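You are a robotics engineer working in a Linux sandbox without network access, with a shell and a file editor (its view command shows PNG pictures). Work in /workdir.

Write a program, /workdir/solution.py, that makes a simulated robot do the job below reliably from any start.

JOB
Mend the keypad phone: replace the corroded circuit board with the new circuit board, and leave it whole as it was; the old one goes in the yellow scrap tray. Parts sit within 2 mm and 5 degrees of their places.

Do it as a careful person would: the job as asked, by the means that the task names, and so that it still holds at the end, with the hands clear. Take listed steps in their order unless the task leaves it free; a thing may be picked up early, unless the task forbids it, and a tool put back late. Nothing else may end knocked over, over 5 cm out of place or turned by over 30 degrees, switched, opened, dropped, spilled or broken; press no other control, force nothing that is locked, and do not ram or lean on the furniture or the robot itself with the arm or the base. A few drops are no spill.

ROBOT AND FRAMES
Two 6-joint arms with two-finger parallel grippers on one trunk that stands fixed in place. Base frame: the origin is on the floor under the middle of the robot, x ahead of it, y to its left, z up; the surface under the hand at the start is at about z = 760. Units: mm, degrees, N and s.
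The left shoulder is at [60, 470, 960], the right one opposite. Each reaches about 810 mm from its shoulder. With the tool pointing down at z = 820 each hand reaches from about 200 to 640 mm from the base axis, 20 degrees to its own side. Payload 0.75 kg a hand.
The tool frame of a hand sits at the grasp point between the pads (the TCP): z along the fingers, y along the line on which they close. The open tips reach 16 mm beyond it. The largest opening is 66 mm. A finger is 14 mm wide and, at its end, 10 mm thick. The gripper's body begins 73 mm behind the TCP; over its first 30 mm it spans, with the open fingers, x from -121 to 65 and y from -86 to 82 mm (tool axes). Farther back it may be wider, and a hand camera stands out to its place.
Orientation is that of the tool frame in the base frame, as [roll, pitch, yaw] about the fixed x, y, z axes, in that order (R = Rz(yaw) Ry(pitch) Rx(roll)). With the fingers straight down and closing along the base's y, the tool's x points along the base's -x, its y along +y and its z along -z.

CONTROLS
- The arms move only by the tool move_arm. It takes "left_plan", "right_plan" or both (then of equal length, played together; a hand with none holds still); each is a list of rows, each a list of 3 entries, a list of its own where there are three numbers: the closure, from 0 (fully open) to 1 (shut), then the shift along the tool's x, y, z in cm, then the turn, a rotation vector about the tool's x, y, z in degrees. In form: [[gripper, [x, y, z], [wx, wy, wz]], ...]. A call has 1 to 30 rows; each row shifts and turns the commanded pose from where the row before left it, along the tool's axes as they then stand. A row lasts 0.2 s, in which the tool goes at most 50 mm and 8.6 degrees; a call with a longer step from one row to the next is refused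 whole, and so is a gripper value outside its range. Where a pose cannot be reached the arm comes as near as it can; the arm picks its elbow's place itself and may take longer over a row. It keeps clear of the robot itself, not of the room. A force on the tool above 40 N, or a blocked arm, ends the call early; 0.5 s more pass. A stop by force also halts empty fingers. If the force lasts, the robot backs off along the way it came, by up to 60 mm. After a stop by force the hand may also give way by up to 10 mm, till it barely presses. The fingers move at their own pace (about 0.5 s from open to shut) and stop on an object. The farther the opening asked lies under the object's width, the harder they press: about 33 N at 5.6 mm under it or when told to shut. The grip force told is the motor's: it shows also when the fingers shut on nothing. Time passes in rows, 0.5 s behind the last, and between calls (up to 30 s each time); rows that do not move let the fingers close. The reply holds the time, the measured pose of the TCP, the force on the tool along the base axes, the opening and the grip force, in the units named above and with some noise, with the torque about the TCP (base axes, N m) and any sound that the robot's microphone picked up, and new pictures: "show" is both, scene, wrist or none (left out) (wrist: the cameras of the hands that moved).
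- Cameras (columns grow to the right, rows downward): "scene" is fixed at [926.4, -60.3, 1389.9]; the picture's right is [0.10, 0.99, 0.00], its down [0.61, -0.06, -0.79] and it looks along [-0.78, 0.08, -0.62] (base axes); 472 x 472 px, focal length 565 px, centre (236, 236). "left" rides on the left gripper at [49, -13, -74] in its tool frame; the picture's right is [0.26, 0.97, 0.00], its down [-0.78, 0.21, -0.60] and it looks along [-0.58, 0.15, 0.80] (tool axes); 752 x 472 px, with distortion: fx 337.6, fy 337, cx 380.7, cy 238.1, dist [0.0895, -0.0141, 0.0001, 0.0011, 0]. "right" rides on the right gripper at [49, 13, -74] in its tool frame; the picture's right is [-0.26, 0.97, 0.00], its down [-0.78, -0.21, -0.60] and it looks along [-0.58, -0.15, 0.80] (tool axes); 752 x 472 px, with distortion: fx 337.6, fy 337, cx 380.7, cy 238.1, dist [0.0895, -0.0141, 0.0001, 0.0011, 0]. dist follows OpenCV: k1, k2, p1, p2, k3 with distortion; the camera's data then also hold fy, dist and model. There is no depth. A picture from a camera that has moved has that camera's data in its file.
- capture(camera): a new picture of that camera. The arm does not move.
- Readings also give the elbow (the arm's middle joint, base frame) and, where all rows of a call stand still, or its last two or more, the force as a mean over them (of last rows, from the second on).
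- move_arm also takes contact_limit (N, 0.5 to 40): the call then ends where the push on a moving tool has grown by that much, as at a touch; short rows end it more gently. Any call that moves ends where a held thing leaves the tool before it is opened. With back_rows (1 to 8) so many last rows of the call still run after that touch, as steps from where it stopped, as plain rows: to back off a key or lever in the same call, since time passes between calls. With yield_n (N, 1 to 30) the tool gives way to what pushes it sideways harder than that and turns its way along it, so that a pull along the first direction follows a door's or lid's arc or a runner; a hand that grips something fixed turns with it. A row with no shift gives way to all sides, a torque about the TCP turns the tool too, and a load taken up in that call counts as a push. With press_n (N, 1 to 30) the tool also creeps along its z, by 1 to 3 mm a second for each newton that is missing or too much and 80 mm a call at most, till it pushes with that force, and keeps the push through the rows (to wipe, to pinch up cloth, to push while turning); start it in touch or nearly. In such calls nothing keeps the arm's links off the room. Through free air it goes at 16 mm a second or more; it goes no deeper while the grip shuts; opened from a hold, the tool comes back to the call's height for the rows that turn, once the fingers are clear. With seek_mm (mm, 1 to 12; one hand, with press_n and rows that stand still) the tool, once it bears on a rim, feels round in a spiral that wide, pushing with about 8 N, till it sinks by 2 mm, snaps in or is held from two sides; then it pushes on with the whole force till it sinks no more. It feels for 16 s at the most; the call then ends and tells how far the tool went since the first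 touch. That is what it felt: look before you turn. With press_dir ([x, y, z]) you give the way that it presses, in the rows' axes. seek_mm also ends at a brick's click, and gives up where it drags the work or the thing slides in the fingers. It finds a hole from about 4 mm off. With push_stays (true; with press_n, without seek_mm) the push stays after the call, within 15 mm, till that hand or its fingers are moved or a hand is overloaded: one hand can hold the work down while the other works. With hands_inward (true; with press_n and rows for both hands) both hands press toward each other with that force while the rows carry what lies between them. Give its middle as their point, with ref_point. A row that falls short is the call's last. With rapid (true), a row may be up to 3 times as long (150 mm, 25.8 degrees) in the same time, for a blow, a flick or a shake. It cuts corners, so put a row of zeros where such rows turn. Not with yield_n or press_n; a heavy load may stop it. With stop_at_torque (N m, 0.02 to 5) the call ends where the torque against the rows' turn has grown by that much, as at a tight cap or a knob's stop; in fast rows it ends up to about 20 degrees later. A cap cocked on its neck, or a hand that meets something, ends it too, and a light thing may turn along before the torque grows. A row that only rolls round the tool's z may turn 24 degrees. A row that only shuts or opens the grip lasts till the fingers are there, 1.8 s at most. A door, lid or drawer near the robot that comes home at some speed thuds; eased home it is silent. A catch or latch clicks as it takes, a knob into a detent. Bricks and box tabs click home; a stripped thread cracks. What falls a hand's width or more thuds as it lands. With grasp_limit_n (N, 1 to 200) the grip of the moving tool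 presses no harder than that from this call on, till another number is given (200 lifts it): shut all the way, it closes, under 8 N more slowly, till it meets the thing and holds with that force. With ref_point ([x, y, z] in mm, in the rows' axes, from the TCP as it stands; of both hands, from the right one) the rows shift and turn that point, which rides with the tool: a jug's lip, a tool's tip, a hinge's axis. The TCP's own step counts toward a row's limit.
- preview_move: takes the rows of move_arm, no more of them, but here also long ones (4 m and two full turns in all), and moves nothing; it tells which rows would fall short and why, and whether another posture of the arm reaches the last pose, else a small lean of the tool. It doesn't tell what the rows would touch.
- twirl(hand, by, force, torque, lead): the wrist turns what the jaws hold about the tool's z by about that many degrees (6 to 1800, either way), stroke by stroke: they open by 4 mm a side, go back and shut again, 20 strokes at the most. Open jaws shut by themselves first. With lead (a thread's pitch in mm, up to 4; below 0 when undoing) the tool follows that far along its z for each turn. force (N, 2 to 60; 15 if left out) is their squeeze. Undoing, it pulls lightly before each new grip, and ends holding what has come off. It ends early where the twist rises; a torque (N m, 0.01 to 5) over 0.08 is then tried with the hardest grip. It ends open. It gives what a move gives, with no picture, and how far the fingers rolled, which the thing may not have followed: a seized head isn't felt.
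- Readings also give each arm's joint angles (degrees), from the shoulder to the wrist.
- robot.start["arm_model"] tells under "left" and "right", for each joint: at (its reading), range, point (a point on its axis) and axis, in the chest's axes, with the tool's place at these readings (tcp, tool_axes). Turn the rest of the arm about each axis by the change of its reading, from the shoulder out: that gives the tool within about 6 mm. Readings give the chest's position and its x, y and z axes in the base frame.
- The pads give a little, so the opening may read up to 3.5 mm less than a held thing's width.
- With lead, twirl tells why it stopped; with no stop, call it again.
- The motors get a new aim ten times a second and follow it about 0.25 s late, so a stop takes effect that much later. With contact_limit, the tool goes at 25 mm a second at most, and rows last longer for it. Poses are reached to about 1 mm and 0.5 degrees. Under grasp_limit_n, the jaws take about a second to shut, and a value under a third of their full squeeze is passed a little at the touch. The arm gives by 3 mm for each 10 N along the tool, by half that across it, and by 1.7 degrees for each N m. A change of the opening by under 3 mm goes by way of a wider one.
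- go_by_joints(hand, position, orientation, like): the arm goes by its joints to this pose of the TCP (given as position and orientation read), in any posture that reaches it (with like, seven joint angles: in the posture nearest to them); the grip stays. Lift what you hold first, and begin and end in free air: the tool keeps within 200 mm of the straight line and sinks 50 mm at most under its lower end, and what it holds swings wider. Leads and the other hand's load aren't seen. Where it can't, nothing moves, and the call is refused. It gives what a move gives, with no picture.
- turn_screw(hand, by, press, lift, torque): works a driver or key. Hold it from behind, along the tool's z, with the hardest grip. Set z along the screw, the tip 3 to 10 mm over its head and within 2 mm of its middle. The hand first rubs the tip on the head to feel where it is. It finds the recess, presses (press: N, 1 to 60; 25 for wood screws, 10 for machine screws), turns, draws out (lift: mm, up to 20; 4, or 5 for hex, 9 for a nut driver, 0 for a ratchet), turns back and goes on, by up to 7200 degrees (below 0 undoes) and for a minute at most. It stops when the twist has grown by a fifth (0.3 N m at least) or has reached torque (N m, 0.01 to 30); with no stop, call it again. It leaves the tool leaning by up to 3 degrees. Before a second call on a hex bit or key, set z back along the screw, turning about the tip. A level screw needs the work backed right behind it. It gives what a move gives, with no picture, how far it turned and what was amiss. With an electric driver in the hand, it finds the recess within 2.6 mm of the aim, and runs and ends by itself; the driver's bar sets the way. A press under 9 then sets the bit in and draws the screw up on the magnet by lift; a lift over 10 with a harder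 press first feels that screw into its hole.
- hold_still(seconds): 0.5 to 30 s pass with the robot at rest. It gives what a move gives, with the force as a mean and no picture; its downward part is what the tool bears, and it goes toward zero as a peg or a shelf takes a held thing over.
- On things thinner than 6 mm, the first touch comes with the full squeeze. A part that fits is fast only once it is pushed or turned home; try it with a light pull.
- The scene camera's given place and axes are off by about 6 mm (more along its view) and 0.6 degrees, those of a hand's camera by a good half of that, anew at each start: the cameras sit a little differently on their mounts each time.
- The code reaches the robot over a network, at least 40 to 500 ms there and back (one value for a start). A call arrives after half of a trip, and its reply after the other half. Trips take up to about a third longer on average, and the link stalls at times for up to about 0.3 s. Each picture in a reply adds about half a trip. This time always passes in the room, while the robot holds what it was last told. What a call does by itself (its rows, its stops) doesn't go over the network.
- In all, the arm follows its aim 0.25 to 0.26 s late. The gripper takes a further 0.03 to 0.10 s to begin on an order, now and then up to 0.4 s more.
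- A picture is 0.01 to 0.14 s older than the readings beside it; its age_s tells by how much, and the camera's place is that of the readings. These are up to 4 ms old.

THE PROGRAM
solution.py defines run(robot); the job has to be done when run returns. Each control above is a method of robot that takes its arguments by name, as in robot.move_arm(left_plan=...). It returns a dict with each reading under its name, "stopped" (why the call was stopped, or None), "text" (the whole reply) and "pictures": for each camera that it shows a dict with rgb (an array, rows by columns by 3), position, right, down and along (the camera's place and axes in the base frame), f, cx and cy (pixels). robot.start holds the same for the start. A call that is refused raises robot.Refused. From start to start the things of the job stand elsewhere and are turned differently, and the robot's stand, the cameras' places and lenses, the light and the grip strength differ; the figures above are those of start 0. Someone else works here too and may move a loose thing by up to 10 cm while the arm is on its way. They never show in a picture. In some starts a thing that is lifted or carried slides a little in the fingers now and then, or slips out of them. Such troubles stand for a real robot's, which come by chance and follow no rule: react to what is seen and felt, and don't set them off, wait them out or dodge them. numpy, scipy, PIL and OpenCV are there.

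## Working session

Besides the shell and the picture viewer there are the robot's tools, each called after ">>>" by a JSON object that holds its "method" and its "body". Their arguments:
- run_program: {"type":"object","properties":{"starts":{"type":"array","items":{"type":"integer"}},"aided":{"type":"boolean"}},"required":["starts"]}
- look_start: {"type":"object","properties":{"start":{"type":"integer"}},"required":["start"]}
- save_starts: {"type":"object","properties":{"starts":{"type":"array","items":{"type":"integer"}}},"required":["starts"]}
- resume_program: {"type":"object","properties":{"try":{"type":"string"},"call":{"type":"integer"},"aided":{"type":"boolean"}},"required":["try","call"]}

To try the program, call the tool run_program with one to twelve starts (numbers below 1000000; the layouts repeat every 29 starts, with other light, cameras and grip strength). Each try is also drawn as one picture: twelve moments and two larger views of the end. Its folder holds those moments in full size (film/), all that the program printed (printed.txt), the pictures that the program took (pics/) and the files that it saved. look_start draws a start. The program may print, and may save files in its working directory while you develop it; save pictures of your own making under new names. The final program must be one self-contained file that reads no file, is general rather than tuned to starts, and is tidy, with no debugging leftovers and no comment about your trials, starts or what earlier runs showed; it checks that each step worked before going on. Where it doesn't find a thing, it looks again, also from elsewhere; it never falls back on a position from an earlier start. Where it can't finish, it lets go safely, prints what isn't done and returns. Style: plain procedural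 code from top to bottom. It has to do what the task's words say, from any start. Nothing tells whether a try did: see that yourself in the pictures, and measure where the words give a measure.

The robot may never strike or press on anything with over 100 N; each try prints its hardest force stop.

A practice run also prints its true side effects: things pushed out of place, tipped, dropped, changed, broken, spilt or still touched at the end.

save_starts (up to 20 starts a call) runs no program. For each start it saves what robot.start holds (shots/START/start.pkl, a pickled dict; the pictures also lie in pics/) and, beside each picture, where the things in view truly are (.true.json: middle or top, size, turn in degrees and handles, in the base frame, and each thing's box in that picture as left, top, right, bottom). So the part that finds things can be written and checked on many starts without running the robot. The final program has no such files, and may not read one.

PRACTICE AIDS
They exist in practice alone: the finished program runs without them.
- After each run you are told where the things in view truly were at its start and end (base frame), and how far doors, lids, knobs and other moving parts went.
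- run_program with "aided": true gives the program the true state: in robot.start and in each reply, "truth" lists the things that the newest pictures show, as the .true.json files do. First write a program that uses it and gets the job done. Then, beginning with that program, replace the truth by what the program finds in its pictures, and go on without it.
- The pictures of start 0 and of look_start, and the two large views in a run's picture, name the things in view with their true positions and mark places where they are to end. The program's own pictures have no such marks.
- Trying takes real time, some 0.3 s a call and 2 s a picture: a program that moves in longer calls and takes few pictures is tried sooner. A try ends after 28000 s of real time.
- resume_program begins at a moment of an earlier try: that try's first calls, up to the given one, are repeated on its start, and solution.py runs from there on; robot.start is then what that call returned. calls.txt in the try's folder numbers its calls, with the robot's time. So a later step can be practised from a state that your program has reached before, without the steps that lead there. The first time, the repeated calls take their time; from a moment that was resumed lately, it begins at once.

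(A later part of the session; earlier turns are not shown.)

```bash
cd /workdir && sed -n 1,420p solution.py
```

```text
"""Mend the keypad phone: swap its corroded circuit board for the new one.

The cover, the battery and the frame are lifted off and laid on bare table, the old board goes into the scrap tray,
and the new board, the frame, the battery and the cover are seated in turn. Things are found by fitting models of them
to the edges in a picture. The arms' readings are too rough for this work, so each grasp and each seating is steered by
the hand camera and looked at again afterwards; a catch counts as shut once its snap has been heard.
"""
from itertools import product

import cv2
import numpy as np
from numpy.linalg import inv, norm
from scipy.ndimage import gaussian_filter1d, maximum_filter, maximum_filter1d
from scipy.spatial import ConvexHull

TABLE = 760.0   # height of the table top
TIP = 17.9      # from the TCP to the fingertips
OPEN = 66.0     # largest opening
FINGER = 10.0   # thickness of a finger


class Trouble(Exception):
    """A step did not work."""


# ---------------------------------------------------------------- poses (4 x 4, mm and degrees)

def pose(x=0.0, y=0.0, z=0.0, rx=0.0, ry=0.0, rz=0.0):
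    m = np.eye(4)
    m[:3, :3] = cv2.Rodrigues(np.radians([rx, ry, rz]))[0]
    m[:3, 3] = x, y, z
    return m


def unpose(m):
    """A pose as its position and rotation vector."""
    r = m[:3, :3]
    axis = np.array([r[2, 1] - r[1, 2], r[0, 2] - r[2, 0], r[1, 0] - r[0, 1]]) / 2
    cos = (np.trace(r) - 1) / 2
    if cos < -0.9:
        return np.r_[m[:3, 3], np.degrees(cv2.Rodrigues(np.ascontiguousarray(r))[0].ravel())]
    return np.r_[m[:3, 3], axis * np.degrees(np.arctan2(norm(axis), cos)) / max(norm(axis), 1e-12)]


def apply(m, points):
    return np.asarray(points, float) @ m[:3, :3].T + m[:3, 3]


def heading(m):
    return np.degrees(np.arctan2(m[1, 0], m[0, 0]))


def slope(m):
    return np.degrees(np.arccos(np.clip(m[2, 2], -1, 1)))


def wrap(angle):
    return (angle + 180) % 360 - 180


def shifted(m, x=0.0, y=0.0, z=0.0):
    return pose(x, y, z) @ m


def level(m, z):
    """The pose set upright at a height."""
    return pose(m[0, 3], m[1, 3], z, rz=heading(m))


def apart(a, b):
    """The level distance between two poses."""
    return norm(a[:2, 3] - b[:2, 3])


def between(a, b, share):
    return a @ pose(*(unpose(inv(a) @ b) * share))


DOWN = pose(ry=180)


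# ---------------------------------------------------------------- arms

JOINTS = [0, 1, 3, 4, 5, 6]                                # the joints that move, of the seven that are read
WRIST = 165                                                # the largest roll of the wrist that is planned
SAG = np.array([0, -0.75, 0.1, 0, -0.15, 0])               # aim less angle of each joint at rest
FRICTION = np.array([0.12, 1.2, 0.33, 0.15, 0.28, 0.15])   # how far each joint trails its aim
FINE_LEAD = np.array([0.1, 0.7, 0.3, 0.0, 0.1, 0.5])       # the share of that which is made up for in a short move

# The hand cameras' nominal poses in the tool frame.
MOUNT = {'left': pose(48.55, -12.86, -73.33, -31.16, -24.01, 72.44),
         'right': pose(48.55, 12.86, -73.33, -25.66, -33.36, 100.8)}


def make_arm(robot, hand, sounds):
    """An arm's model and state: joint readings q, their aims and their offset from the truth, and what it holds."""
    start, model = robot.start, robot.start['arm_model'][hand]
    chest = pose(*start['chest position'])
    chest[:3, :3] = np.array(start['chest axes']).T
    tcp = pose(*model['tcp'])
    tcp[:3, :3] = model['tool_axes']
    u, _, vt = np.linalg.svd(tcp[:3, :3].T)
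    tcp[:3, :3] = u @ vt
    axes = np.array(model['axis'])[JOINTS] @ chest[:3, :3].T
    q = np.array(start[hand + '_joint angles'])[JOINTS]
    return dict(robot=robot, hand=hand, side=1 if hand == 'left' else -1, reading=start,
                axes=axes / norm(axes, axis=1)[:, None], points=apply(chest, np.array(model['point'])[JOINTS]),
                at=np.array(model['at'])[JOINTS], range=np.array(model['range'])[JOINTS], tool=chest @ tcp,
                q=q, aim=q.copy(), offset=np.zeros(6), grip=0.0, mount=MOUNT[hand], holds=None, held=None,
                sounds=sounds, has_bearings=False)


def forward(arm, q):
    """The tool's pose at these joint angles, and its change per degree of each joint."""
    m, axes, points = np.eye(4), [], []
    for axis, point, angle in zip(arm['axes'], arm['points'], q - arm['at']):
        axes.append(m[:3, :3] @ axis)
        points.append(apply(m, point))
        turn = pose(0, 0, 0, *(axis * angle))
        turn[:3, 3] = point - turn[:3, :3] @ point
        m = m @ turn
    m = m @ arm['tool']
    return m, np.c_[np.radians(np.cross(axes, m[:3, 3] - np.array(points))), axes].T


def inverse(arm, goal, q=None, least_bend=12.0):
    """Joint angles for a pose, or None if it is out of reach."""
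    q = np.array([50.0, 30, 80, 0, 70, 0]) if q is None else q.copy()
    for _ in range(60):
        m, jac = forward(arm, q)
        error = np.r_[goal[:3, 3] - m[:3, 3], m[:3, :3] @ unpose(inv(m) @ goal)[3:]]
        if norm(error) < 0.005:
            q[5] = wrap(q[5])
            in_range = (q > arm['range'][:, 0] + 3).all() and (q < arm['range'][:, 1] - 3).all()
            return q if in_range and q[2] > least_bend else None
        step = np.linalg.solve(jac.T @ jac + 1e-4 * np.eye(6), jac.T @ error)
        q += step * min(1, 15 / np.abs(step[:5]).max())
        q[2] = max(q[2], 3)
    return None


def tool(arm):
    """Best estimate of where the tool truly is."""
    return forward(arm, arm['q'] + arm['offset'])[0]


def opening(arm):
    return arm['reading'][arm['hand'] + '_opening']


def force(arm):
    reading, hand = arm['reading'], arm['hand']
    return np.array(reading.get(hand + '_mean force', reading[hand + '_ft_force']))


def take_reading(arm, reading):
    arm['reading'] = reading
    arm['sounds'].append(reading.get('heard', ''))
    arm['q'] = np.array(reading[arm['hand'] + '_joint angles'])[JOINTS]
    return reading


def send(arm, aims, show=False, **options):
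    """Send joint aims as rows of tool steps."""
    robot, rows, last = arm['robot'], [], forward(arm, arm['aim'])[0]
    for aim in aims:
        goal = forward(arm, aim)[0]
        step = unpose(inv(last) @ goal)
        count = int(max(norm(step[:3]) / 48, norm(step[3:]) / 8.3)) + 1
        for k in range(count):
            step = unpose(inv(last) @ goal) / (count - k)
            rows.append([arm['grip'], (step[:3] / 10).tolist(), step[3:].tolist()])
            last = last @ pose(*step)
    arm['aim'] = aims[-1].copy()
    for k in range(0, len(rows), 30):
        picture = 'wrist' if show and k + 30 >= len(rows) else 'none'
        chunk = {arm['hand'] + '_plan': rows[k:k + 30]}
        try:
            reading = take_reading(arm, robot.move_arm(show=picture, **chunk, **options))
        except robot.Refused as refusal:
            arm['aim'] = arm['q'] + SAG
            raise Trouble('a move of the %s hand was refused: %s' % (arm['hand'], refusal))
        if reading['stopped']:
            arm['aim'] = arm['q'] + SAG
            break
    return reading


def dead_band(arm, q):
    """Half the play that friction gives each joint; the shoulder's grows with the reach."""
    lever = norm(forward(arm, q)[0][:2, 3] - arm['points'][0, :2])
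    return FRICTION * [1, 0.25 + lever / 690, 1, 1, 1, 1]


def move(arm, *goals, pace=30.0, show=False, free=True, **options):
    """Go through the goals in straight lines, leading each joint by its dead band; then centre the aims."""
    last, path = tool(arm), [arm['q'] + arm['offset']]
    for goal in goals:
        begin, end = path[-1], inverse(arm, goal)
        if end is None:
            raise Trouble('the %s hand cannot reach %s' % (arm['hand'], goal[:3, 3].round()))
        turn = max(norm(unpose(inv(last) @ goal)[3:]), abs(end[5] - begin[5] - end[0] + begin[0]))
        count = int(max(norm(goal[:3, 3] - last[:3, 3]) / pace, turn / min(7.0, pace / 3))) + 1
        leans = [pose(rz=-heading(m)) @ m for m in (last, goal)]
        for share in np.arange(1, count + 1) / count:
            q = begin + share * (end - begin)
            via = pose(rz=heading(forward(arm, q)[0])) @ between(*leans, share)
            via[:3, 3] = last[:3, 3] + share * (goal[:3, 3] - last[:3, 3])
            straight = inverse(arm, via, q)
            path.append(q if straight is None else straight)
        last = goal
    path = np.array(path) - arm['offset']
    sweep = np.ptp(path, axis=0) * norm(forward(arm, path[-1])[1], axis=0)
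    lead = FINE_LEAD + (1 - FINE_LEAD) * ((sweep - 1.5) / 2.5).clip(0, 1)
    way, aims = np.zeros(6), []
    for k in range(1, len(path)):
        ahead = path[min(k + 2, len(path) - 1)] - path[k - 1]
        way = np.where(np.abs(ahead) > 0.06, np.sign(ahead), way)
        aims.append(path[k] + SAG + lead * way * dead_band(arm, path[k]))
    reading = send(arm, aims + aims[-1:] * 2 + [path[-1] + SAG], show, **options)
    if reading['stopped'] and 'contact_limit' not in options:
        raise Trouble('the %s hand was stopped: %s' % (arm['hand'], reading['stopped']))
    if free and not reading['stopped']:
        far = norm(tool(arm)[:3, 3] - last[:3, 3]) > 3.5
        arm['aim'] -= (path[-1] - arm['q']) * (0.7 if far else 0.3)
    return reading


def set_grip(arm, gap, show=False):
    arm['grip'] = float(np.clip(1 - gap / OPEN, 0, 1))
    return send(arm, [arm['aim']] * 3, show)


def touch_down(arm, goal, push):
    """Go straight down onto something that is expected at the goal, and on again after a stop in the air."""
    for _ in range(3):
        move(arm, shifted(goal, z=-16), pace=2.5, free=False, contact_limit=push)
        if force(arm)[2] > 2.5 or tool(arm)[2, 3] < goal[2, 3] - 1:
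            return


def wrist(goal):
    return apply(goal, [0, 0, -200])


def reach(arm, goal):
    """Distance from the shoulder to the wrist."""
    return norm(wrist(goal) - arm['points'][1])


def leeway(arm, goal):
    """How far the gripper stays ahead of the robot's own stand; turned sideways, it needs more room."""
    return apply(goal, [0, 0, -90])[0] - arm['points'][0, 0] - 145 - min(abs(heading(goal @ DOWN)), 34)


def can_work(arm, goal):
    if not 250 < reach(arm, goal) < 590 or reach(arm, shifted(goal, z=45)) > 592:
        return False
    q = inverse(arm, goal, least_bend=28)
    return q is not None and abs(q[5]) < WRIST and leeway(arm, forward(arm, q - arm['offset'])[0]) > 0


def pulled_in(arm, goal):
    """The pose, moved level toward the shoulder as far as the arm needs it."""
    inward = (arm['points'][1, :2] - goal[:2, 3]) / norm(arm['points'][1, :2] - goal[:2, 3])
    for _ in range(150):
        if reach(arm, goal) < 592:
            break
        goal = shifted(goal, *(4 * inward))
    return goal


def travel(arm, goal, height, show=False):
    """Go up to a height over the table, across, and down to the goal."""
    over = [pulled_in(arm, shifted(m, z=TABLE + height - m[2, 3])) for m in (tool(arm), goal) if m[2, 3] < TABLE + height - 3]
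    move(arm, *over, goal, show=show)


# ---------------------------------------------------------------- fitting solids to a picture's edges

COLOURS = dict(table=(138, 88, 80), plate=(190, 190, 190), plate_side=(125, 120, 118), blue=(95, 118, 168),
               blue_side=(65, 78, 114), dark=(62, 60, 58), grey=(128, 128, 126), grey_side=(70, 70, 70), black=(25, 25, 28),
               green=(75, 155, 95), white=(238, 238, 234), steel=(185, 185, 188), sky=(120, 175, 235), yellow=(225, 185, 50),
               red=(242, 125, 112), mould=(175, 192, 155), hidden=(0, 0, 0))
PAINT = {name: k for k, name in enumerate(COLOURS)}
RGB = np.array(list(COLOURS.values()), float)
CHANNELS = np.array([[0.58, 0.58, 0.58], [1.6, -1.6, 0], [-0.9, -0.9, 1.8]])   # brightness, red to green, yellow to blue


def rect(x0, x1, y0, y1, radius=0.0):
    centres = [(x1 - radius, y0 + radius), (x1 - radius, y1 - radius), (x0 + radius, y1 - radius), (x0 + radius, y0 + radius)]
    if not radius:
        return np.array(centres, float)
    arcs = np.radians(90 * np.arange(-1, 3)[:, None] + np.linspace(0, 90, 5))
    return np.vstack([np.c_[x + radius * np.cos(a), y + radius * np.sin(a)] for (x, y), a in zip(centres, arcs)])


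def disc(x, y, radius):
    angles = np.arange(10) * np.pi / 5
    return np.c_[x + radius * np.cos(angles), y + radius * np.sin(angles)]


def edge(a, b, spacing=2.5):
    """Points along a line, each with the line's direction."""
    count = max(1, round(norm(b - a) / spacing))
    return np.c_[a + np.outer((np.arange(count) + 0.5) / count, b - a), np.tile((b - a) / norm(b - a), (count, 1))]


def prism(outline, z0, z1, top, side=None, edges=True):
    """A convex solid: its planes, their paints and points on its edges."""
    ends = np.roll(outline, -1, 0)
    normals = (ends - outline)[:, ::-1] * [1, -1] / norm(ends - outline, axis=1)[:, None]
    walls = np.c_[normals, np.zeros(len(outline)), (normals * outline).sum(1)]
    levels = [z1, z0] if z1 - z0 > 0.5 else [z1]
    points = np.vstack([edge(np.r_[a, z], np.r_[b, z]) for a, b in zip(outline, ends) for z in levels])
    return dict(planes=np.vstack([[0, 0, 1, z1], [0, 0, -1, -z0], walls]), edges=points if edges else points[:0],
                paints=np.array([PAINT[top]] + [PAINT[side or top]] * (len(outline) + 1)))


def fingers(gap, paint='hidden'):
    """The two fingers as solids in the tool frame."""
    solids = []
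    for side in (-1, 1):
        flip, out = np.array([1, side, 1]), np.array([0, gap / 2, 0])
        tip = (np.array([[8, 0, 16.6], [8, 0.8, 16.6], [-2.15, 0.8, 16.6], [-2.15, 0, 16.6]]) + out) * flip
        root = (np.array([[17.4, 4.2, -29.7], [17.4, 21.2, -29.7], [-18.1, 21.2, -29.7], [-18.1, 4.2, -29.7]]) + out) * flip
        planes = np.unique(ConvexHull(np.vstack([tip, tip + 1.8 * (root - tip)])).equations.round(6), axis=0) * [1, 1, 1, -1]
        points = np.vstack([edge(tip[0], tip[3], 1.0), edge(tip[1], tip[1] + 0.8 * (root[1] - tip[1]), 1.4),
                            edge(tip[3], tip[3] + 1.2 * (root[3] - tip[3]), 1.4)])
        solids.append(dict(planes=planes, paints=np.full(len(planes), PAINT[paint]), edges=points))
    return solids


def project(pic, points):
    """The pixels of points in the camera's frame."""
    x, y = points[..., 0] / points[..., 2], points[..., 1] / points[..., 2]
    k1, k2, p1, p2, k3 = pic.get('dist', np.zeros(5))
    r2 = x * x + y * y
    radial = 1 + r2 * (k1 + r2 * (k2 + r2 * k3))
    u = pic['f'] * (x * radial + 2 * p1 * x * y + p2 * (r2 + 2 * x * x)) + pic['cx'] - 0.5
    v = pic.get('fy', pic['f']) * (y * radial + p1 * (r2 + 2 * y * y) + 2 * p2 * x * y) + pic['cy'] - 0.5
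    return np.stack([u, v], -1)


def rays(pic, pixels):
    """The lines of sight of pixels, at unit depth."""
    lens = np.array([[pic['f'], 0, pic['cx'] - 0.5], [0, pic.get('fy', pic['f']), pic['cy'] - 0.5], [0, 0, 1]])
    flat = cv2.undistortPoints(np.asarray(pixels, float).reshape(-1, 1, 2), lens, np.array(pic.get('dist', np.zeros(5)), float))
    return np.c_[flat.reshape(-1, 2), np.ones(len(flat))]


def cast(bodies, directions):
    """Depth and paint of the first solid that each camera ray meets."""
    depth, paint = np.full(len(directions), 1e9), np.zeros(len(directions), int)
    for solids, seen in bodies:
        origin, local = inv(seen)[:3, 3], directions @ seen[:3, :3]
        for solid in solids:
            normals = solid['planes'][:, :3]
            rate = local @ normals.T
            rate[np.abs(rate) < 1e-9] = 1e-9
            crossing = (solid['planes'][:, 3] - normals @ origin) / rate
            entry = np.where(rate < 0, crossing, -1e9)
            near = entry.max(1)
            hit = (near < np.where(rate > 0, crossing, 1e9).min(1)) & (near > 0) & (near < depth)
            depth[hit], paint[hit] = near[hit], solid['paints'][entry[hit].argmax(1)]
    return depth, paint


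def visible_edges(pic, solids, seen, front, behind):
    """Edge points that show a change of colour: place, pixel, normal and that change."""
    edges = np.vstack([solid['edges'] for solid in solids])
    points = apply(seen, edges[:, :3])
    index = np.flatnonzero((points[:, 2] > 15) & (norm(points[:, :2], axis=1) < 1.5 * points[:, 2]))
    pixels = project(pic, points[index])
    shown = ((pixels > 4) & (pixels < np.array(pic['rgb'].shape[1::-1]) - 5)).all(1)
    index, pixels = index[shown], pixels[shown]
    if len(index) == 0:
        return edges[index, :3], pixels, pixels, edges[index, :3]
    along = project(pic, points[index] + 0.1 * edges[index, 3:] @ seen[:3, :3].T) - pixels
    normals = along[:, ::-1] * [-1, 1] / (norm(along, axis=1)[:, None] + 1e-12)
    probes = np.vstack([pixels + gap * normals for gap in (-2.2, -0.3, 0.3, 2.2)])
    directions = rays(pic, probes)
    depth, paint = cast([(solids, seen), *front], directions)
    paint[depth > 1e8] = cast(behind, directions[depth > 1e8])[1]
    depth, paint = depth.reshape(4, -1), paint.reshape(4, -1)
    change, step = (RGB[paint[3]] - RGB[paint[0]]) @ CHANNELS.T, (RGB[paint[2]] - RGB[paint[1]]) @ CHANNELS.T
    part = (step * change).sum(1) / ((change ** 2).sum(1) + 1e-9)
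    keep = (np.abs(depth[1:3].min(0) - points[index, 2]) < 1.5) & (paint != PAINT['hidden']).all(0) & (np.abs(part - 1) < 0.35)
    return edges[index[keep], :3], pixels[keep], normals[keep], change[keep]


def edge_strength(pic, pixels, normals, change, span):
    """How strongly the picture changes in the expected way, in half pixels along each normal."""
    steps = np.arange(-span - 3, span + 3.01, 0.5)
    image, profile = pic['rgb'].astype(np.float32), 0
    for aside in (-1.5, 0, 1.5):
        middles = pixels + aside * normals[:, ::-1] * [1, -1]
        at = (middles[:, None] + steps[:, None] * normals[:, None]).astype(np.float32)
        profile = profile + cv2.remap(image, at[..., 0], at[..., 1], cv2.INTER_LINEAR, borderMode=cv2.BORDER_REPLICATE) / 3
    gradient = 2 * gaussian_filter1d(profile @ CHANNELS.T, 1.6, axis=1, order=1)[:, 6:-6]
    strength = (gradient * (change / norm(change, axis=1)[:, None])[:, None]).sum(2).clip(0)
    return steps[6:-6], strength * (strength / (norm(gradient, axis=2) + 1e-6)) ** 2


def nearest_peaks(steps, strength, centre, width):
    """Along each normal, the strongest edge near the expected place, and whether there is one."""
    peak = (strength >= maximum_filter1d(strength, 3, axis=1)) & (strength > 2.0)
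    peak[:, [0, -1]] = False
    score = peak * np.sqrt(strength) * np.exp(-0.5 * ((steps - centre[:, None]) / width) ** 2)
    k = score.argmax(1).clip(1, len(steps) - 2)
    a, b, c = (strength[np.arange(len(k)), k + d] for d in (-1, 0, 1))
    return steps[k] + (0.25 * (a - c) / np.minimum(a - 2 * b + c, -1e-6)).clip(-0.5, 0.5), score.max(1) > 1e-3


def fit(pic, solids, guess, spread, front=(), behind=(), pivot=np.eye(4), reaches=(24, 8, 4, 3)):
    """Fit a body's pose in the camera's frame; spread is the doubt of the guess along and about the pivot's axes."""
    random, seen, prior = np.random.default_rng(0), guess, np.array(spread, float) ** -2
    for span in reaches:
        points, pixels, normals, change = visible_edges(pic, solids, seen, front, behind)
        if len(points) < 12:
```

>>> {"method": "run_program", "body": {"starts": [191,192,193,194,195,196,197,198,199,200,201,203]}}

```text
start 191: the program ran to its end; ended at 606 s after 178 calls; force stops 0; side effects: none; picture: runs/054_start191/film.png
truly, at the start (base frame, mm): new circuit board middle [426.0, 156.0, 768.0], turned -83.0 degrees; inner frame middle [450.0, -50.0, 792.0], turned -90.0 degrees; blue back cover middle [450.0, -50.0, 798.0], turned -90.0 degrees; yellow scrap tray top [450.0, -215.0, 764.0], turned -90.0 degrees; yellow scrap tray middle [450.0, -215.0, 771.0], turned -90.0 degrees; board rest middle [505.0, 123.0, 765.0], turned -97.0 degrees; keypad phone holder middle [450.0, -50.0, 774.0], turned -90.0 degrees; charging plug middle [523.0, -380.0, 763.0], turned -90.0 degrees; charging cable middle [491.0, -463.0, 763.0]; spare battery middle [665.0, -175.0, 763.0], turned -90.0 degrees; spare battery middle [665.0, -240.0, 763.0],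 turned -90.0 degrees; phone with a flat battery middle [650.0, -310.0, 764.0], turned 90.0 degrees; spare battery middle [665.0, -110.0, 763.0], turned -90.0 degrees
truly, at the end (base frame, mm): new circuit board middle [450.0, -50.0, 789.0], turned -90.0 degrees; inner frame middle [450.0, -50.0, 792.0], turned -90.0 degrees; blue back cover middle [450.0, -50.0, 798.0], turned -90.0 degrees; corroded circuit board middle [451.0, -215.0, 767.0], turned -90.0 degrees; yellow scrap tray top [450.0, -215.0, 764.0], turned -90.0 degrees; yellow scrap tray middle [450.0, -215.0, 771.0], turned -90.0 degrees; charging plug middle [523.0, -380.0, 763.0], turned -90.0 degrees; charging cable middle [491.0, -463.0, 763.0]; board rest middle [505.0, 123.0, 765.0], turned -97.0 degrees; keypad phone holder middle [450.0, -50.0, 774.0], turned -90.0 degrees; phone with a flat battery middle [650.0, -310.0, 764.0], turned 90.0 degrees
truly, parts that move: warming plate key slides from 0 (shut) to 2 (open) mm: -0 at the start, -0 to -0 on the way, -0 at the end
The phone is mended and the old board is in the tray.

start 192: the program ran to its end; ended at 740 s after 199 calls; force stops 0; side effects: none; picture: runs/054_start192/film.png
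truly, at the start (base frame, mm): new circuit board middle [413.0, 207.0, 769.0], turned 85.0 degrees; inner frame middle [350.0, 50.0, 792.0], turned -90.0 degrees; blue back cover middle [350.0, 50.0, 798.0], turned -90.0 degrees; yellow scrap tray top [350.0, -115.0, 764.0], turned -90.0 degrees; yellow scrap tray middle [350.0, -115.0, 771.0], turned -90.0 degrees; board rest middle [370.0, 245.0, 765.0], turned -107.0 degrees; keypad phone holder middle [350.0, 50.0, 774.0], turned -90.0 degrees; charging plug middle [423.0, -280.0, 763.0], turned -90.0 degrees; spare battery middle [565.0, -140.0, 763.0], turned -90.0 degrees; phone with a flat battery middle [550.0, -210.0, 764.0], turned 90.0 degrees; spare battery middle [565.0, -75.0, 763.0], turned -90.0 degrees; charging cable middle [391.0, -363.0, 763.0]; spare battery middle [565.0, -10.0, 763.0], turned -90.0 degrees; finger cot box middle [690.0, 394.0, 778.0], turned -61.0 degrees; rubber band middle [734.0, 244.0, 761.0]
truly, at the end (base frame, mm): inner frame middle [350.0, 50.0, 792.0], turned -90.0 degrees; blue back cover middle [350.0, 50.0, 798.0], turned -91.0 degrees; corroded circuit board middle [350.0, -113.0, 766.0], turned -90.0 degrees; yellow scrap tray top [350.0, -115.0, 764.0], turned -90.0 degrees; charging cable middle [391.0, -363.0, 763.0]; board rest middle [370.0, 246.0, 765.0], turned -107.0 degrees; charging plug middle [423.0, -280.0, 763.0], turned -90.0 degrees; yellow scrap tray middle [350.0, -115.0, 771.0], turned -90.0 degrees; bench charger middle [490.0, -510.0, 777.0], turned -90.0 degrees; keypad phone holder middle [350.0, 50.0, 774.0], turned -91.0 degrees; phone with a flat battery middle [550.0, -210.0, 764.0], turned 90.0 degrees; warming plate key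 middle [610.0, -440.0, 788.0], slid to -0.0 (shut 0.0, open 2.0); spare battery middle [565.0, -140.0, 763.0], turned -90.0 degrees
truly, parts that move: warming plate key slides from 0 (shut) to 2 (open) mm: -0 at the start, -0 to -0 on the way, -0 at the end; short tweezers leg turns from 0 (shut) to 3 (open) degrees: -0 at the start, -0 to -0 on the way, -0 at the end
the fingers missed the new board
The phone is mended and the old board is in the tray.

start 193: the program ran to its end; ended at 611 s after 177 calls; force stops 0; side effects: none; picture: runs/054_start193/film.png
truly, at the start (base frame, mm): new circuit board middle [524.0, 162.0, 768.0], turned -73.0 degrees; inner frame middle [450.0, 50.0, 792.0], turned -90.0 degrees; blue back cover middle [450.0, 50.0, 798.0], turned -90.0 degrees; yellow scrap tray top [450.0, -115.0, 764.0], turned -90.0 degrees; yellow scrap tray middle [450.0, -115.0, 771.0], turned -90.0 degrees; board rest middle [430.0, 183.0, 765.0], turned -103.0 degrees; keypad phone holder middle [450.0, 50.0, 774.0], turned -90.0 degrees; charging plug middle [523.0, -280.0, 763.0], turned -90.0 degrees; charging cable middle [491.0, -363.0, 763.0]; phone with a flat battery middle [650.0, -210.0, 764.0], turned 90.0 degrees; spare battery middle [665.0, -140.0, 763.0], turned -90.0 degrees; spare battery middle [665.0, -75.0, 763.0], turned -90.0 degrees; spare battery middle [665.0, -10.0, 763.0], turned -90.0 degrees
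truly, at the end (base frame, mm): inner frame middle [450.0, 49.0, 792.0], turned -90.0 degrees; blue back cover middle [450.0, 49.0, 798.0], turned -90.0 degrees; corroded circuit board middle [449.0, -119.0, 767.0], turned -91.0 degrees; yellow scrap tray top [450.0, -115.0, 764.0], turned -90.0 degrees; board rest middle [430.0, 183.0, 765.0], turned -103.0 degrees; charging cable middle [491.0, -363.0, 763.0]; charging plug middle [523.0, -280.0, 763.0], turned -90.0 degrees; yellow scrap tray middle [450.0, -115.0, 771.0], turned -90.0 degrees; keypad phone holder middle [450.0, 49.0, 774.0], turned -90.0 degrees; bench charger middle [590.0, -510.0, 777.0], turned -90.0 degrees
The phone is mended and the old board is in the tray.

start 194: the program ran to its end; ended at 749 s after 192 calls; force stops 0; side effects: none; picture: runs/054_start194/film.png
truly, at the start (base frame, mm): new circuit board middle [462.0, 180.0, 769.0], turned 19.0 degrees; inner frame middle [450.0, -50.0, 792.0], turned -90.0 degrees; blue back cover middle [450.0, -50.0, 798.0], turned -90.0 degrees; yellow scrap tray top [450.0, -215.0, 764.0], turned -90.0 degrees; yellow scrap tray middle [450.0, -215.0, 771.0], turned -90.0 degrees; keypad phone holder middle [450.0, -50.0, 774.0], turned -90.0 degrees; board rest middle [525.0, 133.0, 765.0], turned -99.0 degrees; charging plug middle [523.0, -380.0, 763.0], turned -90.0 degrees; charging cable middle [491.0, -463.0, 763.0]; phone with a flat battery middle [650.0, -310.0, 764.0], turned 90.0 degrees; spare battery middle [665.0, -240.0, 763.0], turned -90.0 degrees; spare battery middle [665.0, -175.0, 763.0], turned -90.0 degrees; spare battery middle [665.0, -110.0, 763.0], turned -90.0 degrees
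truly, at the end (base frame, mm): new circuit board middle [450.0, -50.0, 789.0], turned -90.0 degrees; inner frame middle [450.0, -50.0, 792.0], turned -90.0 degrees; blue back cover middle [450.0, -50.0, 798.0], turned -90.0 degrees; corroded circuit board middle [449.0, -214.0, 767.0], turned -90.0 degrees; yellow scrap tray middle [450.0, -215.0, 771.0], turned -90.0 degrees; charging plug middle [523.0, -380.0, 763.0], turned -90.0 degrees; charging cable middle [491.0, -463.0, 763.0]; board rest middle [525.0, 133.0, 765.0], turned -99.0 degrees; keypad phone holder middle [450.0, -50.0, 774.0], turned -90.0 degrees; phone with a flat battery middle [650.0, -310.0, 764.0], turned 90.0 degrees
truly, parts that move: warming plate key slides from 0 (shut) to 2 (open) mm: -0 at the start, -0 to -0 on the way, -0 at the end
the new board is not where it was
The phone is mended and the old board is in the tray.

start 195: the program ran to its end; ended at 593 s after 174 calls; force stops 0; side effects: none; picture: runs/054_start195/film.png
truly, at the start (base frame, mm): new circuit board middle [397.0, 169.0, 765.0], turned -161.0 degrees; inner frame middle [450.0, -50.0, 792.0], turned -90.0 degrees; blue back cover middle [450.0, -50.0, 798.0], turned -90.0 degrees; yellow scrap tray top [450.0, -215.0, 764.0], turned -90.0 degrees; board rest middle [450.0, 95.0, 765.0], turned -90.0 degrees; keypad phone holder middle [450.0, -50.0, 774.0], turned -90.0 degrees; yellow scrap tray middle [450.0, -215.0, 771.0], turned -90.0 degrees; charging plug middle [523.0, -380.0, 763.0], turned -90.0 degrees
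truly, at the end (base frame, mm): new circuit board middle [450.0, -50.0, 789.0], turned -90.0 degrees; inner frame middle [450.0, -50.0, 792.0], turned -90.0 degrees; blue back cover middle [450.0, -50.0, 798.0], turned -90.0 degrees; corroded circuit board middle [450.0, -213.0, 767.0], turned -90.0 degrees; yellow scrap tray top [450.0, -215.0, 764.0], turned -90.0 degrees; yellow scrap tray middle [450.0, -215.0, 771.0], turned -90.0 degrees; charging plug middle [523.0, -380.0, 763.0], turned -90.0 degrees; charging cable middle [491.0, -463.0, 763.0]; board rest middle [450.0, 95.0, 765.0], turned -90.0 degrees; keypad phone holder middle [450.0, -50.0, 774.0], turned -90.0 degrees; phone with a flat battery middle [650.0, -310.0, 764.0], turned 90.0 degrees
truly, parts that move: warming plate key slides from 0 (shut) to 2 (open) mm: -0 at the start, -0 to -0 on the way, -0 at the end
the right hand was stopped: stopped in row 8 (right hand): the held thing left the tool; the commanded pose is now the measured one
The phone is mended and the old board is in the tray.

start 196: the program ran to its end; ended at 726 s after 199 calls; force stops 0; side effects: none; picture: runs/054_start196/film.png
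truly, at the start (base frame, mm): new circuit board middle [453.0, 107.0, 771.0], turned -142.0 degrees; inner frame middle [450.0, -50.0, 792.0], turned -90.0 degrees; blue back cover middle [450.0, -50.0, 798.0], turned -90.0 degrees; yellow scrap tray top [450.0, -215.0, 764.0], turned -90.0 degrees; board rest middle [480.0, 134.0, 765.0], turned -89.0 degrees; keypad phone holder middle [450.0, -50.0, 774.0], turned -90.0 degrees; yellow scrap tray middle [450.0, -215.0, 771.0], turned -90.0 degrees; spare battery middle [665.0, -175.0, 763.0], turned -90.0 degrees; spare battery middle [665.0, -110.0, 763.0], turned -90.0 degrees; spare battery middle [665.0, -240.0, 763.0], turned -90.0 degrees; charging cable middle [491.0, -463.0, 763.0]; phone with a flat battery middle [650.0, -310.0, 764.0], turned 90.0 degrees
truly, at the end (base frame, mm): new circuit board middle [450.0, -50.0, 789.0], turned -90.0 degrees; inner frame middle [450.0, -50.0, 792.0], turned -90.0 degrees; blue back cover middle [450.0, -50.0, 798.0], turned -90.0 degrees; corroded circuit board middle [455.0, -216.0, 767.0], turned -90.0 degrees; yellow scrap tray top [450.0, -215.0, 764.0], turned -90.0 degrees; yellow scrap tray middle [450.0, -215.0, 771.0], turned -90.0 degrees; charging plug middle [523.0, -380.0, 763.0], turned -90.0 degrees; charging cable middle [491.0, -463.0, 763.0]; board rest middle [480.0, 134.0, 765.0], turned -89.0 degrees; keypad phone holder middle [450.0, -50.0, 774.0], turned -90.0 degrees; phone with a flat battery middle [650.0, -310.0, 764.0], turned 90.0 degrees
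truly, parts that move: warming plate key slides from 0 (shut) to 2 (open) mm: -0 at the start, -0 to -0 on the way, -0 at the end
the right hand was stopped: stopped in row 3 (right hand): the held thing left the tool; the commanded pose is now the measured one
the right hand was stopped: stopped in row 9 (right hand): the held thing left the tool; the commanded pose is now the measured one
The phone is mended and the old board is in the tray.

start 197: the program ran to its end; ended at 699 s after 185 calls; force stops 0; side effects: none; picture: runs/054_start197/film.png
truly, at the start (base frame, mm): new circuit board middle [451.0, 209.0, 763.0], turned 109.0 degrees; inner frame middle [450.0, -50.0, 792.0], turned -90.0 degrees; blue back cover middle [450.0, -50.0, 798.0], turned -90.0 degrees; yellow scrap tray top [450.0, -215.0, 764.0], turned -90.0 degrees; yellow scrap tray middle [450.0, -215.0, 771.0], turned -90.0 degrees; board rest middle [450.0, 95.0, 765.0], turned -90.0 degrees; keypad phone holder middle [450.0, -50.0, 774.0], turned -90.0 degrees; charging plug middle [523.0, -380.0, 763.0], turned -90.0 degrees; phone with a flat battery middle [650.0, -310.0, 764.0], turned 90.0 degrees; spare battery middle [665.0, -240.0, 763.0], turned -90.0 degrees; spare battery middle [665.0, -175.0, 763.0], turned -90.0 degrees; charging cable middle [491.0, -463.0, 763.0]; spare battery middle [665.0, -110.0, 763.0], turned -90.0 degrees
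truly, at the end (base frame, mm): new circuit board middle [450.0, -51.0, 789.0], turned -90.0 degrees; inner frame middle [450.0, -51.0, 792.0], turned -90.0 degrees; blue back cover middle [450.0, -51.0, 798.0], turned -90.0 degrees; corroded circuit board middle [450.0, -215.0, 767.0], turned -90.0 degrees; yellow scrap tray top [450.0, -215.0, 764.0], turned -90.0 degrees; yellow scrap tray middle [450.0, -215.0, 771.0], turned -90.0 degrees; charging plug middle [523.0, -380.0, 763.0], turned -90.0 degrees; charging cable middle [491.0, -463.0, 763.0]; board rest middle [450.0, 95.0, 765.0], turned -90.0 degrees; keypad phone holder middle [450.0, -51.0, 774.0], turned -90.0 degrees; phone with a flat battery middle [650.0, -310.0, 764.0], turned 90.0 degrees
truly, parts that move: warming plate key slides from 0 (shut) to 2 (open) mm: -0 at the start, -0 to -0 on the way, -0 at the end
The phone is mended and the old board is in the tray.

start 198: the program ran to its end; ended at 861 s after 200 calls; force stops 0; side effects: none; picture: runs/054_start198/film.png
truly, at the start (base frame, mm): new circuit board middle [442.0, 239.0, 765.0], turned 90.0 degrees; inner frame middle [350.0, 50.0, 792.0], turned -90.0 degrees; blue back cover middle [350.0, 50.0, 798.0], turned -90.0 degrees; yellow scrap tray top [350.0, -115.0, 764.0], turned -90.0 degrees; yellow scrap tray middle [350.0, -115.0, 771.0], turned -90.0 degrees; keypad phone holder middle [350.0, 50.0, 774.0], turned -90.0 degrees; charging plug middle [423.0, -280.0, 763.0], turned -90.0 degrees; spare battery middle [565.0, -75.0, 763.0], turned -90.0 degrees; spare battery middle [565.0, -140.0, 763.0], turned -90.0 degrees; spare battery middle [565.0, -10.0, 763.0], turned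 -90.0 degrees; phone with a flat battery middle [550.0, -210.0, 764.0], turned 90.0 degrees; board rest middle [432.0, 190.0, 765.0], turned -104.0 degrees; charging cable middle [391.0, -363.0, 763.0]
truly, at the end (base frame, mm): inner frame middle [350.0, 49.0, 792.0], turned -90.0 degrees; blue back cover middle [350.0, 49.0, 798.0], turned -90.0 degrees; corroded circuit board middle [350.0, -113.0, 767.0], turned -90.0 degrees; yellow scrap tray top [350.0, -115.0, 764.0], turned -90.0 degrees; charging cable middle [391.0, -363.0, 763.0]; charging plug middle [423.0, -280.0, 763.0], turned -90.0 degrees; board rest middle [432.0, 191.0, 765.0], turned -104.0 degrees; yellow scrap tray middle [350.0, -115.0, 771.0], turned -90.0 degrees; bench charger middle [490.0, -510.0, 777.0], turned -90.0 degrees; keypad phone holder middle [350.0, 49.0, 774.0], turned -90.0 degrees; phone with a flat battery middle [550.0, -210.0, 764.0], turned 90.0 degrees; warming plate key middle [610.0, -440.0, 788.0], slid to -0.0 (shut 0.0, open 2.0); screen warming plate middle [680.0, -370.0, 797.0], turned -90.0 degrees
truly, parts that move: warming plate key slides from 0 (shut) to 2 (open) mm: -0 at the start, -0 to -0 on the way, -0 at the end
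the left hand was stopped: stopped in row 4 (left hand): the held thing left the tool; the commanded pose is now the measured one
the battery is not where it was
the battery is not where it was
the left hand was stopped: stopped in row 8 (left hand): the held thing left the tool; the commanded pose is now the measured one
The phone is mended and the old board is in the tray.

start 199: the program ran to its end; ended at 565 s after 177 calls; force stops 0; side effects: none; picture: runs/054_start199/film.png
truly, at the start (base frame, mm): new circuit board middle [385.0, 235.0, 769.0], turned 27.0 degrees; inner frame middle [400.0, 50.0, 792.0], turned -90.0 degrees; blue back cover middle [400.0, 50.0, 798.0], turned -90.0 degrees; yellow scrap tray top [400.0, -115.0, 764.0], turned -90.0 degrees; yellow scrap tray middle [400.0, -115.0, 771.0], turned -90.0 degrees; keypad phone holder middle [400.0, 50.0, 774.0], turned -90.0 degrees; charging plug middle [473.0, -280.0, 763.0], turned -90.0 degrees; board rest middle [447.0, 185.0, 765.0], turned -119.0 degrees; charging cable middle [441.0, -363.0, 763.0]; phone with a flat battery middle [600.0, -210.0, 764.0], turned 90.0 degrees; spare battery middle [615.0, -140.0, 763.0], turned -90.0 degrees; spare battery middle [615.0, -75.0, 763.0], turned -90.0 degrees; spare battery middle [615.0, -10.0, 763.0], turned -90.0 degrees
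truly, at the end (base frame, mm): inner frame middle [400.0, 48.0, 792.0], turned -90.0 degrees; blue back cover middle [400.0, 48.0, 798.0], turned -91.0 degrees; corroded circuit board middle [406.0, -113.0, 767.0], turned -89.0 degrees; yellow scrap tray top [400.0, -115.0, 764.0], turned -90.0 degrees; charging cable middle [441.0, -363.0, 763.0]; charging plug middle [473.0, -280.0, 763.0], turned -90.0 degrees; board rest middle [447.0, 185.0, 765.0], turned -119.0 degrees; yellow scrap tray middle [400.0, -115.0, 771.0], turned -90.0 degrees; bench charger middle [540.0, -510.0, 777.0], turned -90.0 degrees; keypad phone holder middle [400.0, 48.0, 774.0], turned -90.0 degrees; phone with a flat battery middle [600.0, -210.0, 764.0], turned 90.0 degrees; warming plate key middle [660.0, -440.0, 788.0], slid to -0.0 (shut 0.0, open 2.0); spare battery middle [615.0, -140.0, 763.0], turned -90.0 degrees
truly, parts that move: warming plate key slides from 0 (shut) to 2 (open) mm: -0 at the start, -0 to -0 on the way, -0 at the end
The phone is mended and the old board is in the tray.

start 200: the program ran to its end; ended at 558 s after 158 calls; force stops 0; side effects: none; picture: runs/054_start200/film.png
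truly, at the start (base frame, mm): new circuit board middle [435.0, 167.0, 765.0], turned -146.0 degrees; inner frame middle [350.0, 0.0, 792.0], turned -90.0 degrees; blue back cover middle [350.0, 0.0, 798.0], turned -90.0 degrees; yellow scrap tray top [350.0, -165.0, 764.0], turned -90.0 degrees; board rest middle [350.0, 145.0, 765.0], turned -90.0 degrees; keypad phone holder middle [350.0, 0.0, 774.0], turned -90.0 degrees; yellow scrap tray middle [350.0, -165.0, 771.0], turned -90.0 degrees; spare battery middle [565.0, -60.0, 763.0], turned -90.0 degrees; spare battery middle [565.0, -125.0, 763.0], turned -90.0 degrees; charging plug middle [423.0, -330.0, 763.0], turned -90.0 degrees; spare battery middle [565.0, -190.0, 763.0], turned -90.0 degrees; phone with a flat battery middle [550.0, -260.0, 764.0], turned 90.0 degrees; charging cable middle [391.0, -413.0, 763.0]
truly, at the end (base frame, mm): inner frame middle [350.0, -1.0, 792.0], turned -90.0 degrees; blue back cover middle [350.0, -1.0, 798.0], turned -90.0 degrees; corroded circuit board middle [352.0, -167.0, 767.0], turned -90.0 degrees; yellow scrap tray top [350.0, -165.0, 764.0], turned -90.0 degrees; charging cable middle [391.0, -413.0, 763.0]; charging plug middle [423.0, -330.0, 763.0], turned -90.0 degrees; yellow scrap tray middle [350.0, -165.0, 771.0], turned -90.0 degrees; board rest middle [350.0, 145.0, 765.0], turned -90.0 degrees; phone with a flat battery middle [550.0, -260.0, 764.0], turned 90.0 degrees; bench charger middle [490.0, -560.0, 777.0], turned -90.0 degrees; spare battery middle [565.0, -190.0, 763.0], turned -90.0 degrees; keypad phone holder middle [350.0, -1.0, 774.0], turned -90.0 degrees; warming plate key middle [610.0, -490.0, 788.0], slid to -0.0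 (shut 0.0, open 2.0); spare battery middle [565.0, -125.0, 763.0], turned -90.0 degrees
truly, parts that move: warming plate key slides from 0 (shut) to 2 (open) mm: -0 at the start, -0 to -0 on the way, -0 at the end; short tweezers leg turns from 0 (shut) to 3 (open) degrees: -0 at the start, -0 to -0 on the way, -0 at the end
The phone is mended and the old board is in the tray.

start 201: the program ran to its end; ended at 527 s after 158 calls; force stops 0; side effects: none; picture: runs/054_start201/film.png
truly, at the start (base frame, mm): new circuit board middle [449.0, 185.0, 769.0], turned 140.0 degrees; inner frame middle [350.0, 0.0, 792.0], turned -90.0 degrees; blue back cover middle [350.0, 0.0, 798.0], turned -90.0 degrees; yellow scrap tray top [350.0, -165.0, 764.0], turned -90.0 degrees; yellow scrap tray middle [350.0, -165.0, 771.0], turned -90.0 degrees; keypad phone holder middle [350.0, 0.0, 774.0], turned -90.0 degrees; board rest middle [426.0, 130.0, 765.0], turned -114.0 degrees; charging plug middle [423.0, -330.0, 763.0], turned -90.0 degrees; spare battery middle [565.0, -125.0, 763.0], turned -90.0 degrees; spare battery middle [565.0, -190.0, 763.0], turned -90.0 degrees; phone with a flat battery middle [550.0, -260.0, 764.0], turned 90.0 degrees; spare battery middle [565.0, -60.0, 763.0], turned -90.0 degrees; charging cable middle [391.0, -413.0, 763.0]
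truly, at the end (base frame, mm): inner frame middle [350.0, -1.0, 792.0], turned -90.0 degrees; blue back cover middle [350.0, -1.0, 798.0], turned -90.0 degrees; corroded circuit board middle [351.0, -164.0, 767.0], turned -90.0 degrees; yellow scrap tray top [350.0, -165.0, 764.0], turned -90.0 degrees; charging cable middle [391.0, -413.0, 763.0]; charging plug middle [423.0, -330.0, 763.0], turned -90.0 degrees; yellow scrap tray middle [350.0, -165.0, 771.0], turned -90.0 degrees; board rest middle [426.0, 130.0, 765.0], turned -114.0 degrees; phone with a flat battery middle [550.0, -260.0, 764.0], turned 90.0 degrees; spare battery middle [565.0, -190.0, 763.0], turned -90.0 degrees; keypad phone holder middle [350.0, -1.0, 774.0], turned -90.0 degrees; warming plate key middle [610.0, -490.0, 788.0], slid to -0.0 (shut 0.0, open 2.0); spare battery middle [565.0, -125.0, 763.0], turned -90.0 degrees
truly, parts that move: warming plate key slides from 0 (shut) to 2 (open) mm: -0 at the start, -0 to -0 on the way, -0 at the end; short tweezers leg turns from 0 (shut) to 3 (open) degrees: -0 at the start, -0 to -0 on the way, -0 at the end
The phone is mended and the old board is in the tray.

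start 203: the program ran to its end; ended at 700 s after 203 calls; force stops 0; side effects: none; picture: runs/054_start203/film.png
truly, at the start (base frame, mm): new circuit board middle [463.0, 188.0, 765.0], turned 151.0 degrees; inner frame middle [350.0, -50.0, 792.0], turned -90.0 degrees; blue back cover middle [350.0, -50.0, 798.0], turned -90.0 degrees; yellow scrap tray top [350.0, -215.0, 764.0], turned -90.0 degrees; board rest middle [430.0, 102.0, 765.0], turned -63.0 degrees; keypad phone holder middle [350.0, -50.0, 774.0], turned -90.0 degrees; yellow scrap tray middle [350.0, -215.0, 771.0], turned -90.0 degrees; spare battery middle [565.0, -110.0, 763.0], turned -90.0 degrees; spare battery middle [565.0, -175.0, 763.0], turned -90.0 degrees; charging plug middle [423.0, -380.0, 763.0], turned -90.0 degrees; spare battery middle [565.0, -240.0, 763.0], turned -90.0 degrees
truly, at the end (base frame, mm): new circuit board middle [350.0, -51.0, 789.0], turned -90.0 degrees; inner frame middle [350.0, -51.0, 792.0], turned -90.0 degrees; blue back cover middle [350.0, -51.0, 798.0], turned -90.0 degrees; corroded circuit board middle [349.0, -212.0, 767.0], turned -91.0 degrees; yellow scrap tray top [350.0, -215.0, 764.0], turned -90.0 degrees; yellow scrap tray middle [350.0, -215.0, 771.0], turned -90.0 degrees; charging plug middle [423.0, -380.0, 763.0], turned -90.0 degrees; charging cable middle [391.0, -463.0, 763.0]; phone with a flat battery middle [550.0, -310.0, 764.0], turned 90.0 degrees; keypad phone holder middle [350.0, -51.0, 774.0], turned -90.0 degrees; board rest middle [430.0, 102.0, 765.0], turned -63.0 degrees; spare battery middle [565.0, -240.0, 763.0], turned -90.0 degrees; spare battery middle [565.0, -175.0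, 763.0], turned -90.0 degrees; bench charger middle [490.0, -610.0, 777.0], turned -90.0 degrees; spare battery middle [565.0, -110.0, 763.0], turned -90.0 degrees
truly, parts that move: warming plate key slides from 0 (shut) to 2 (open) mm: -0 at the start, -0 to -0 on the way, -0 at the end
the right hand was stopped: stopped in row 8 (right hand): the held thing left the tool; the commanded pose is now the measured one
the right hand was stopped: stopped in row 9 (right hand): the held thing left the tool; the commanded pose is now the measured one
the right hand was stopped: stopped in row 10 (right hand): the held thing left the tool; the commanded pose is now the measured one
The phone is mended and the old board is in the tray.
```

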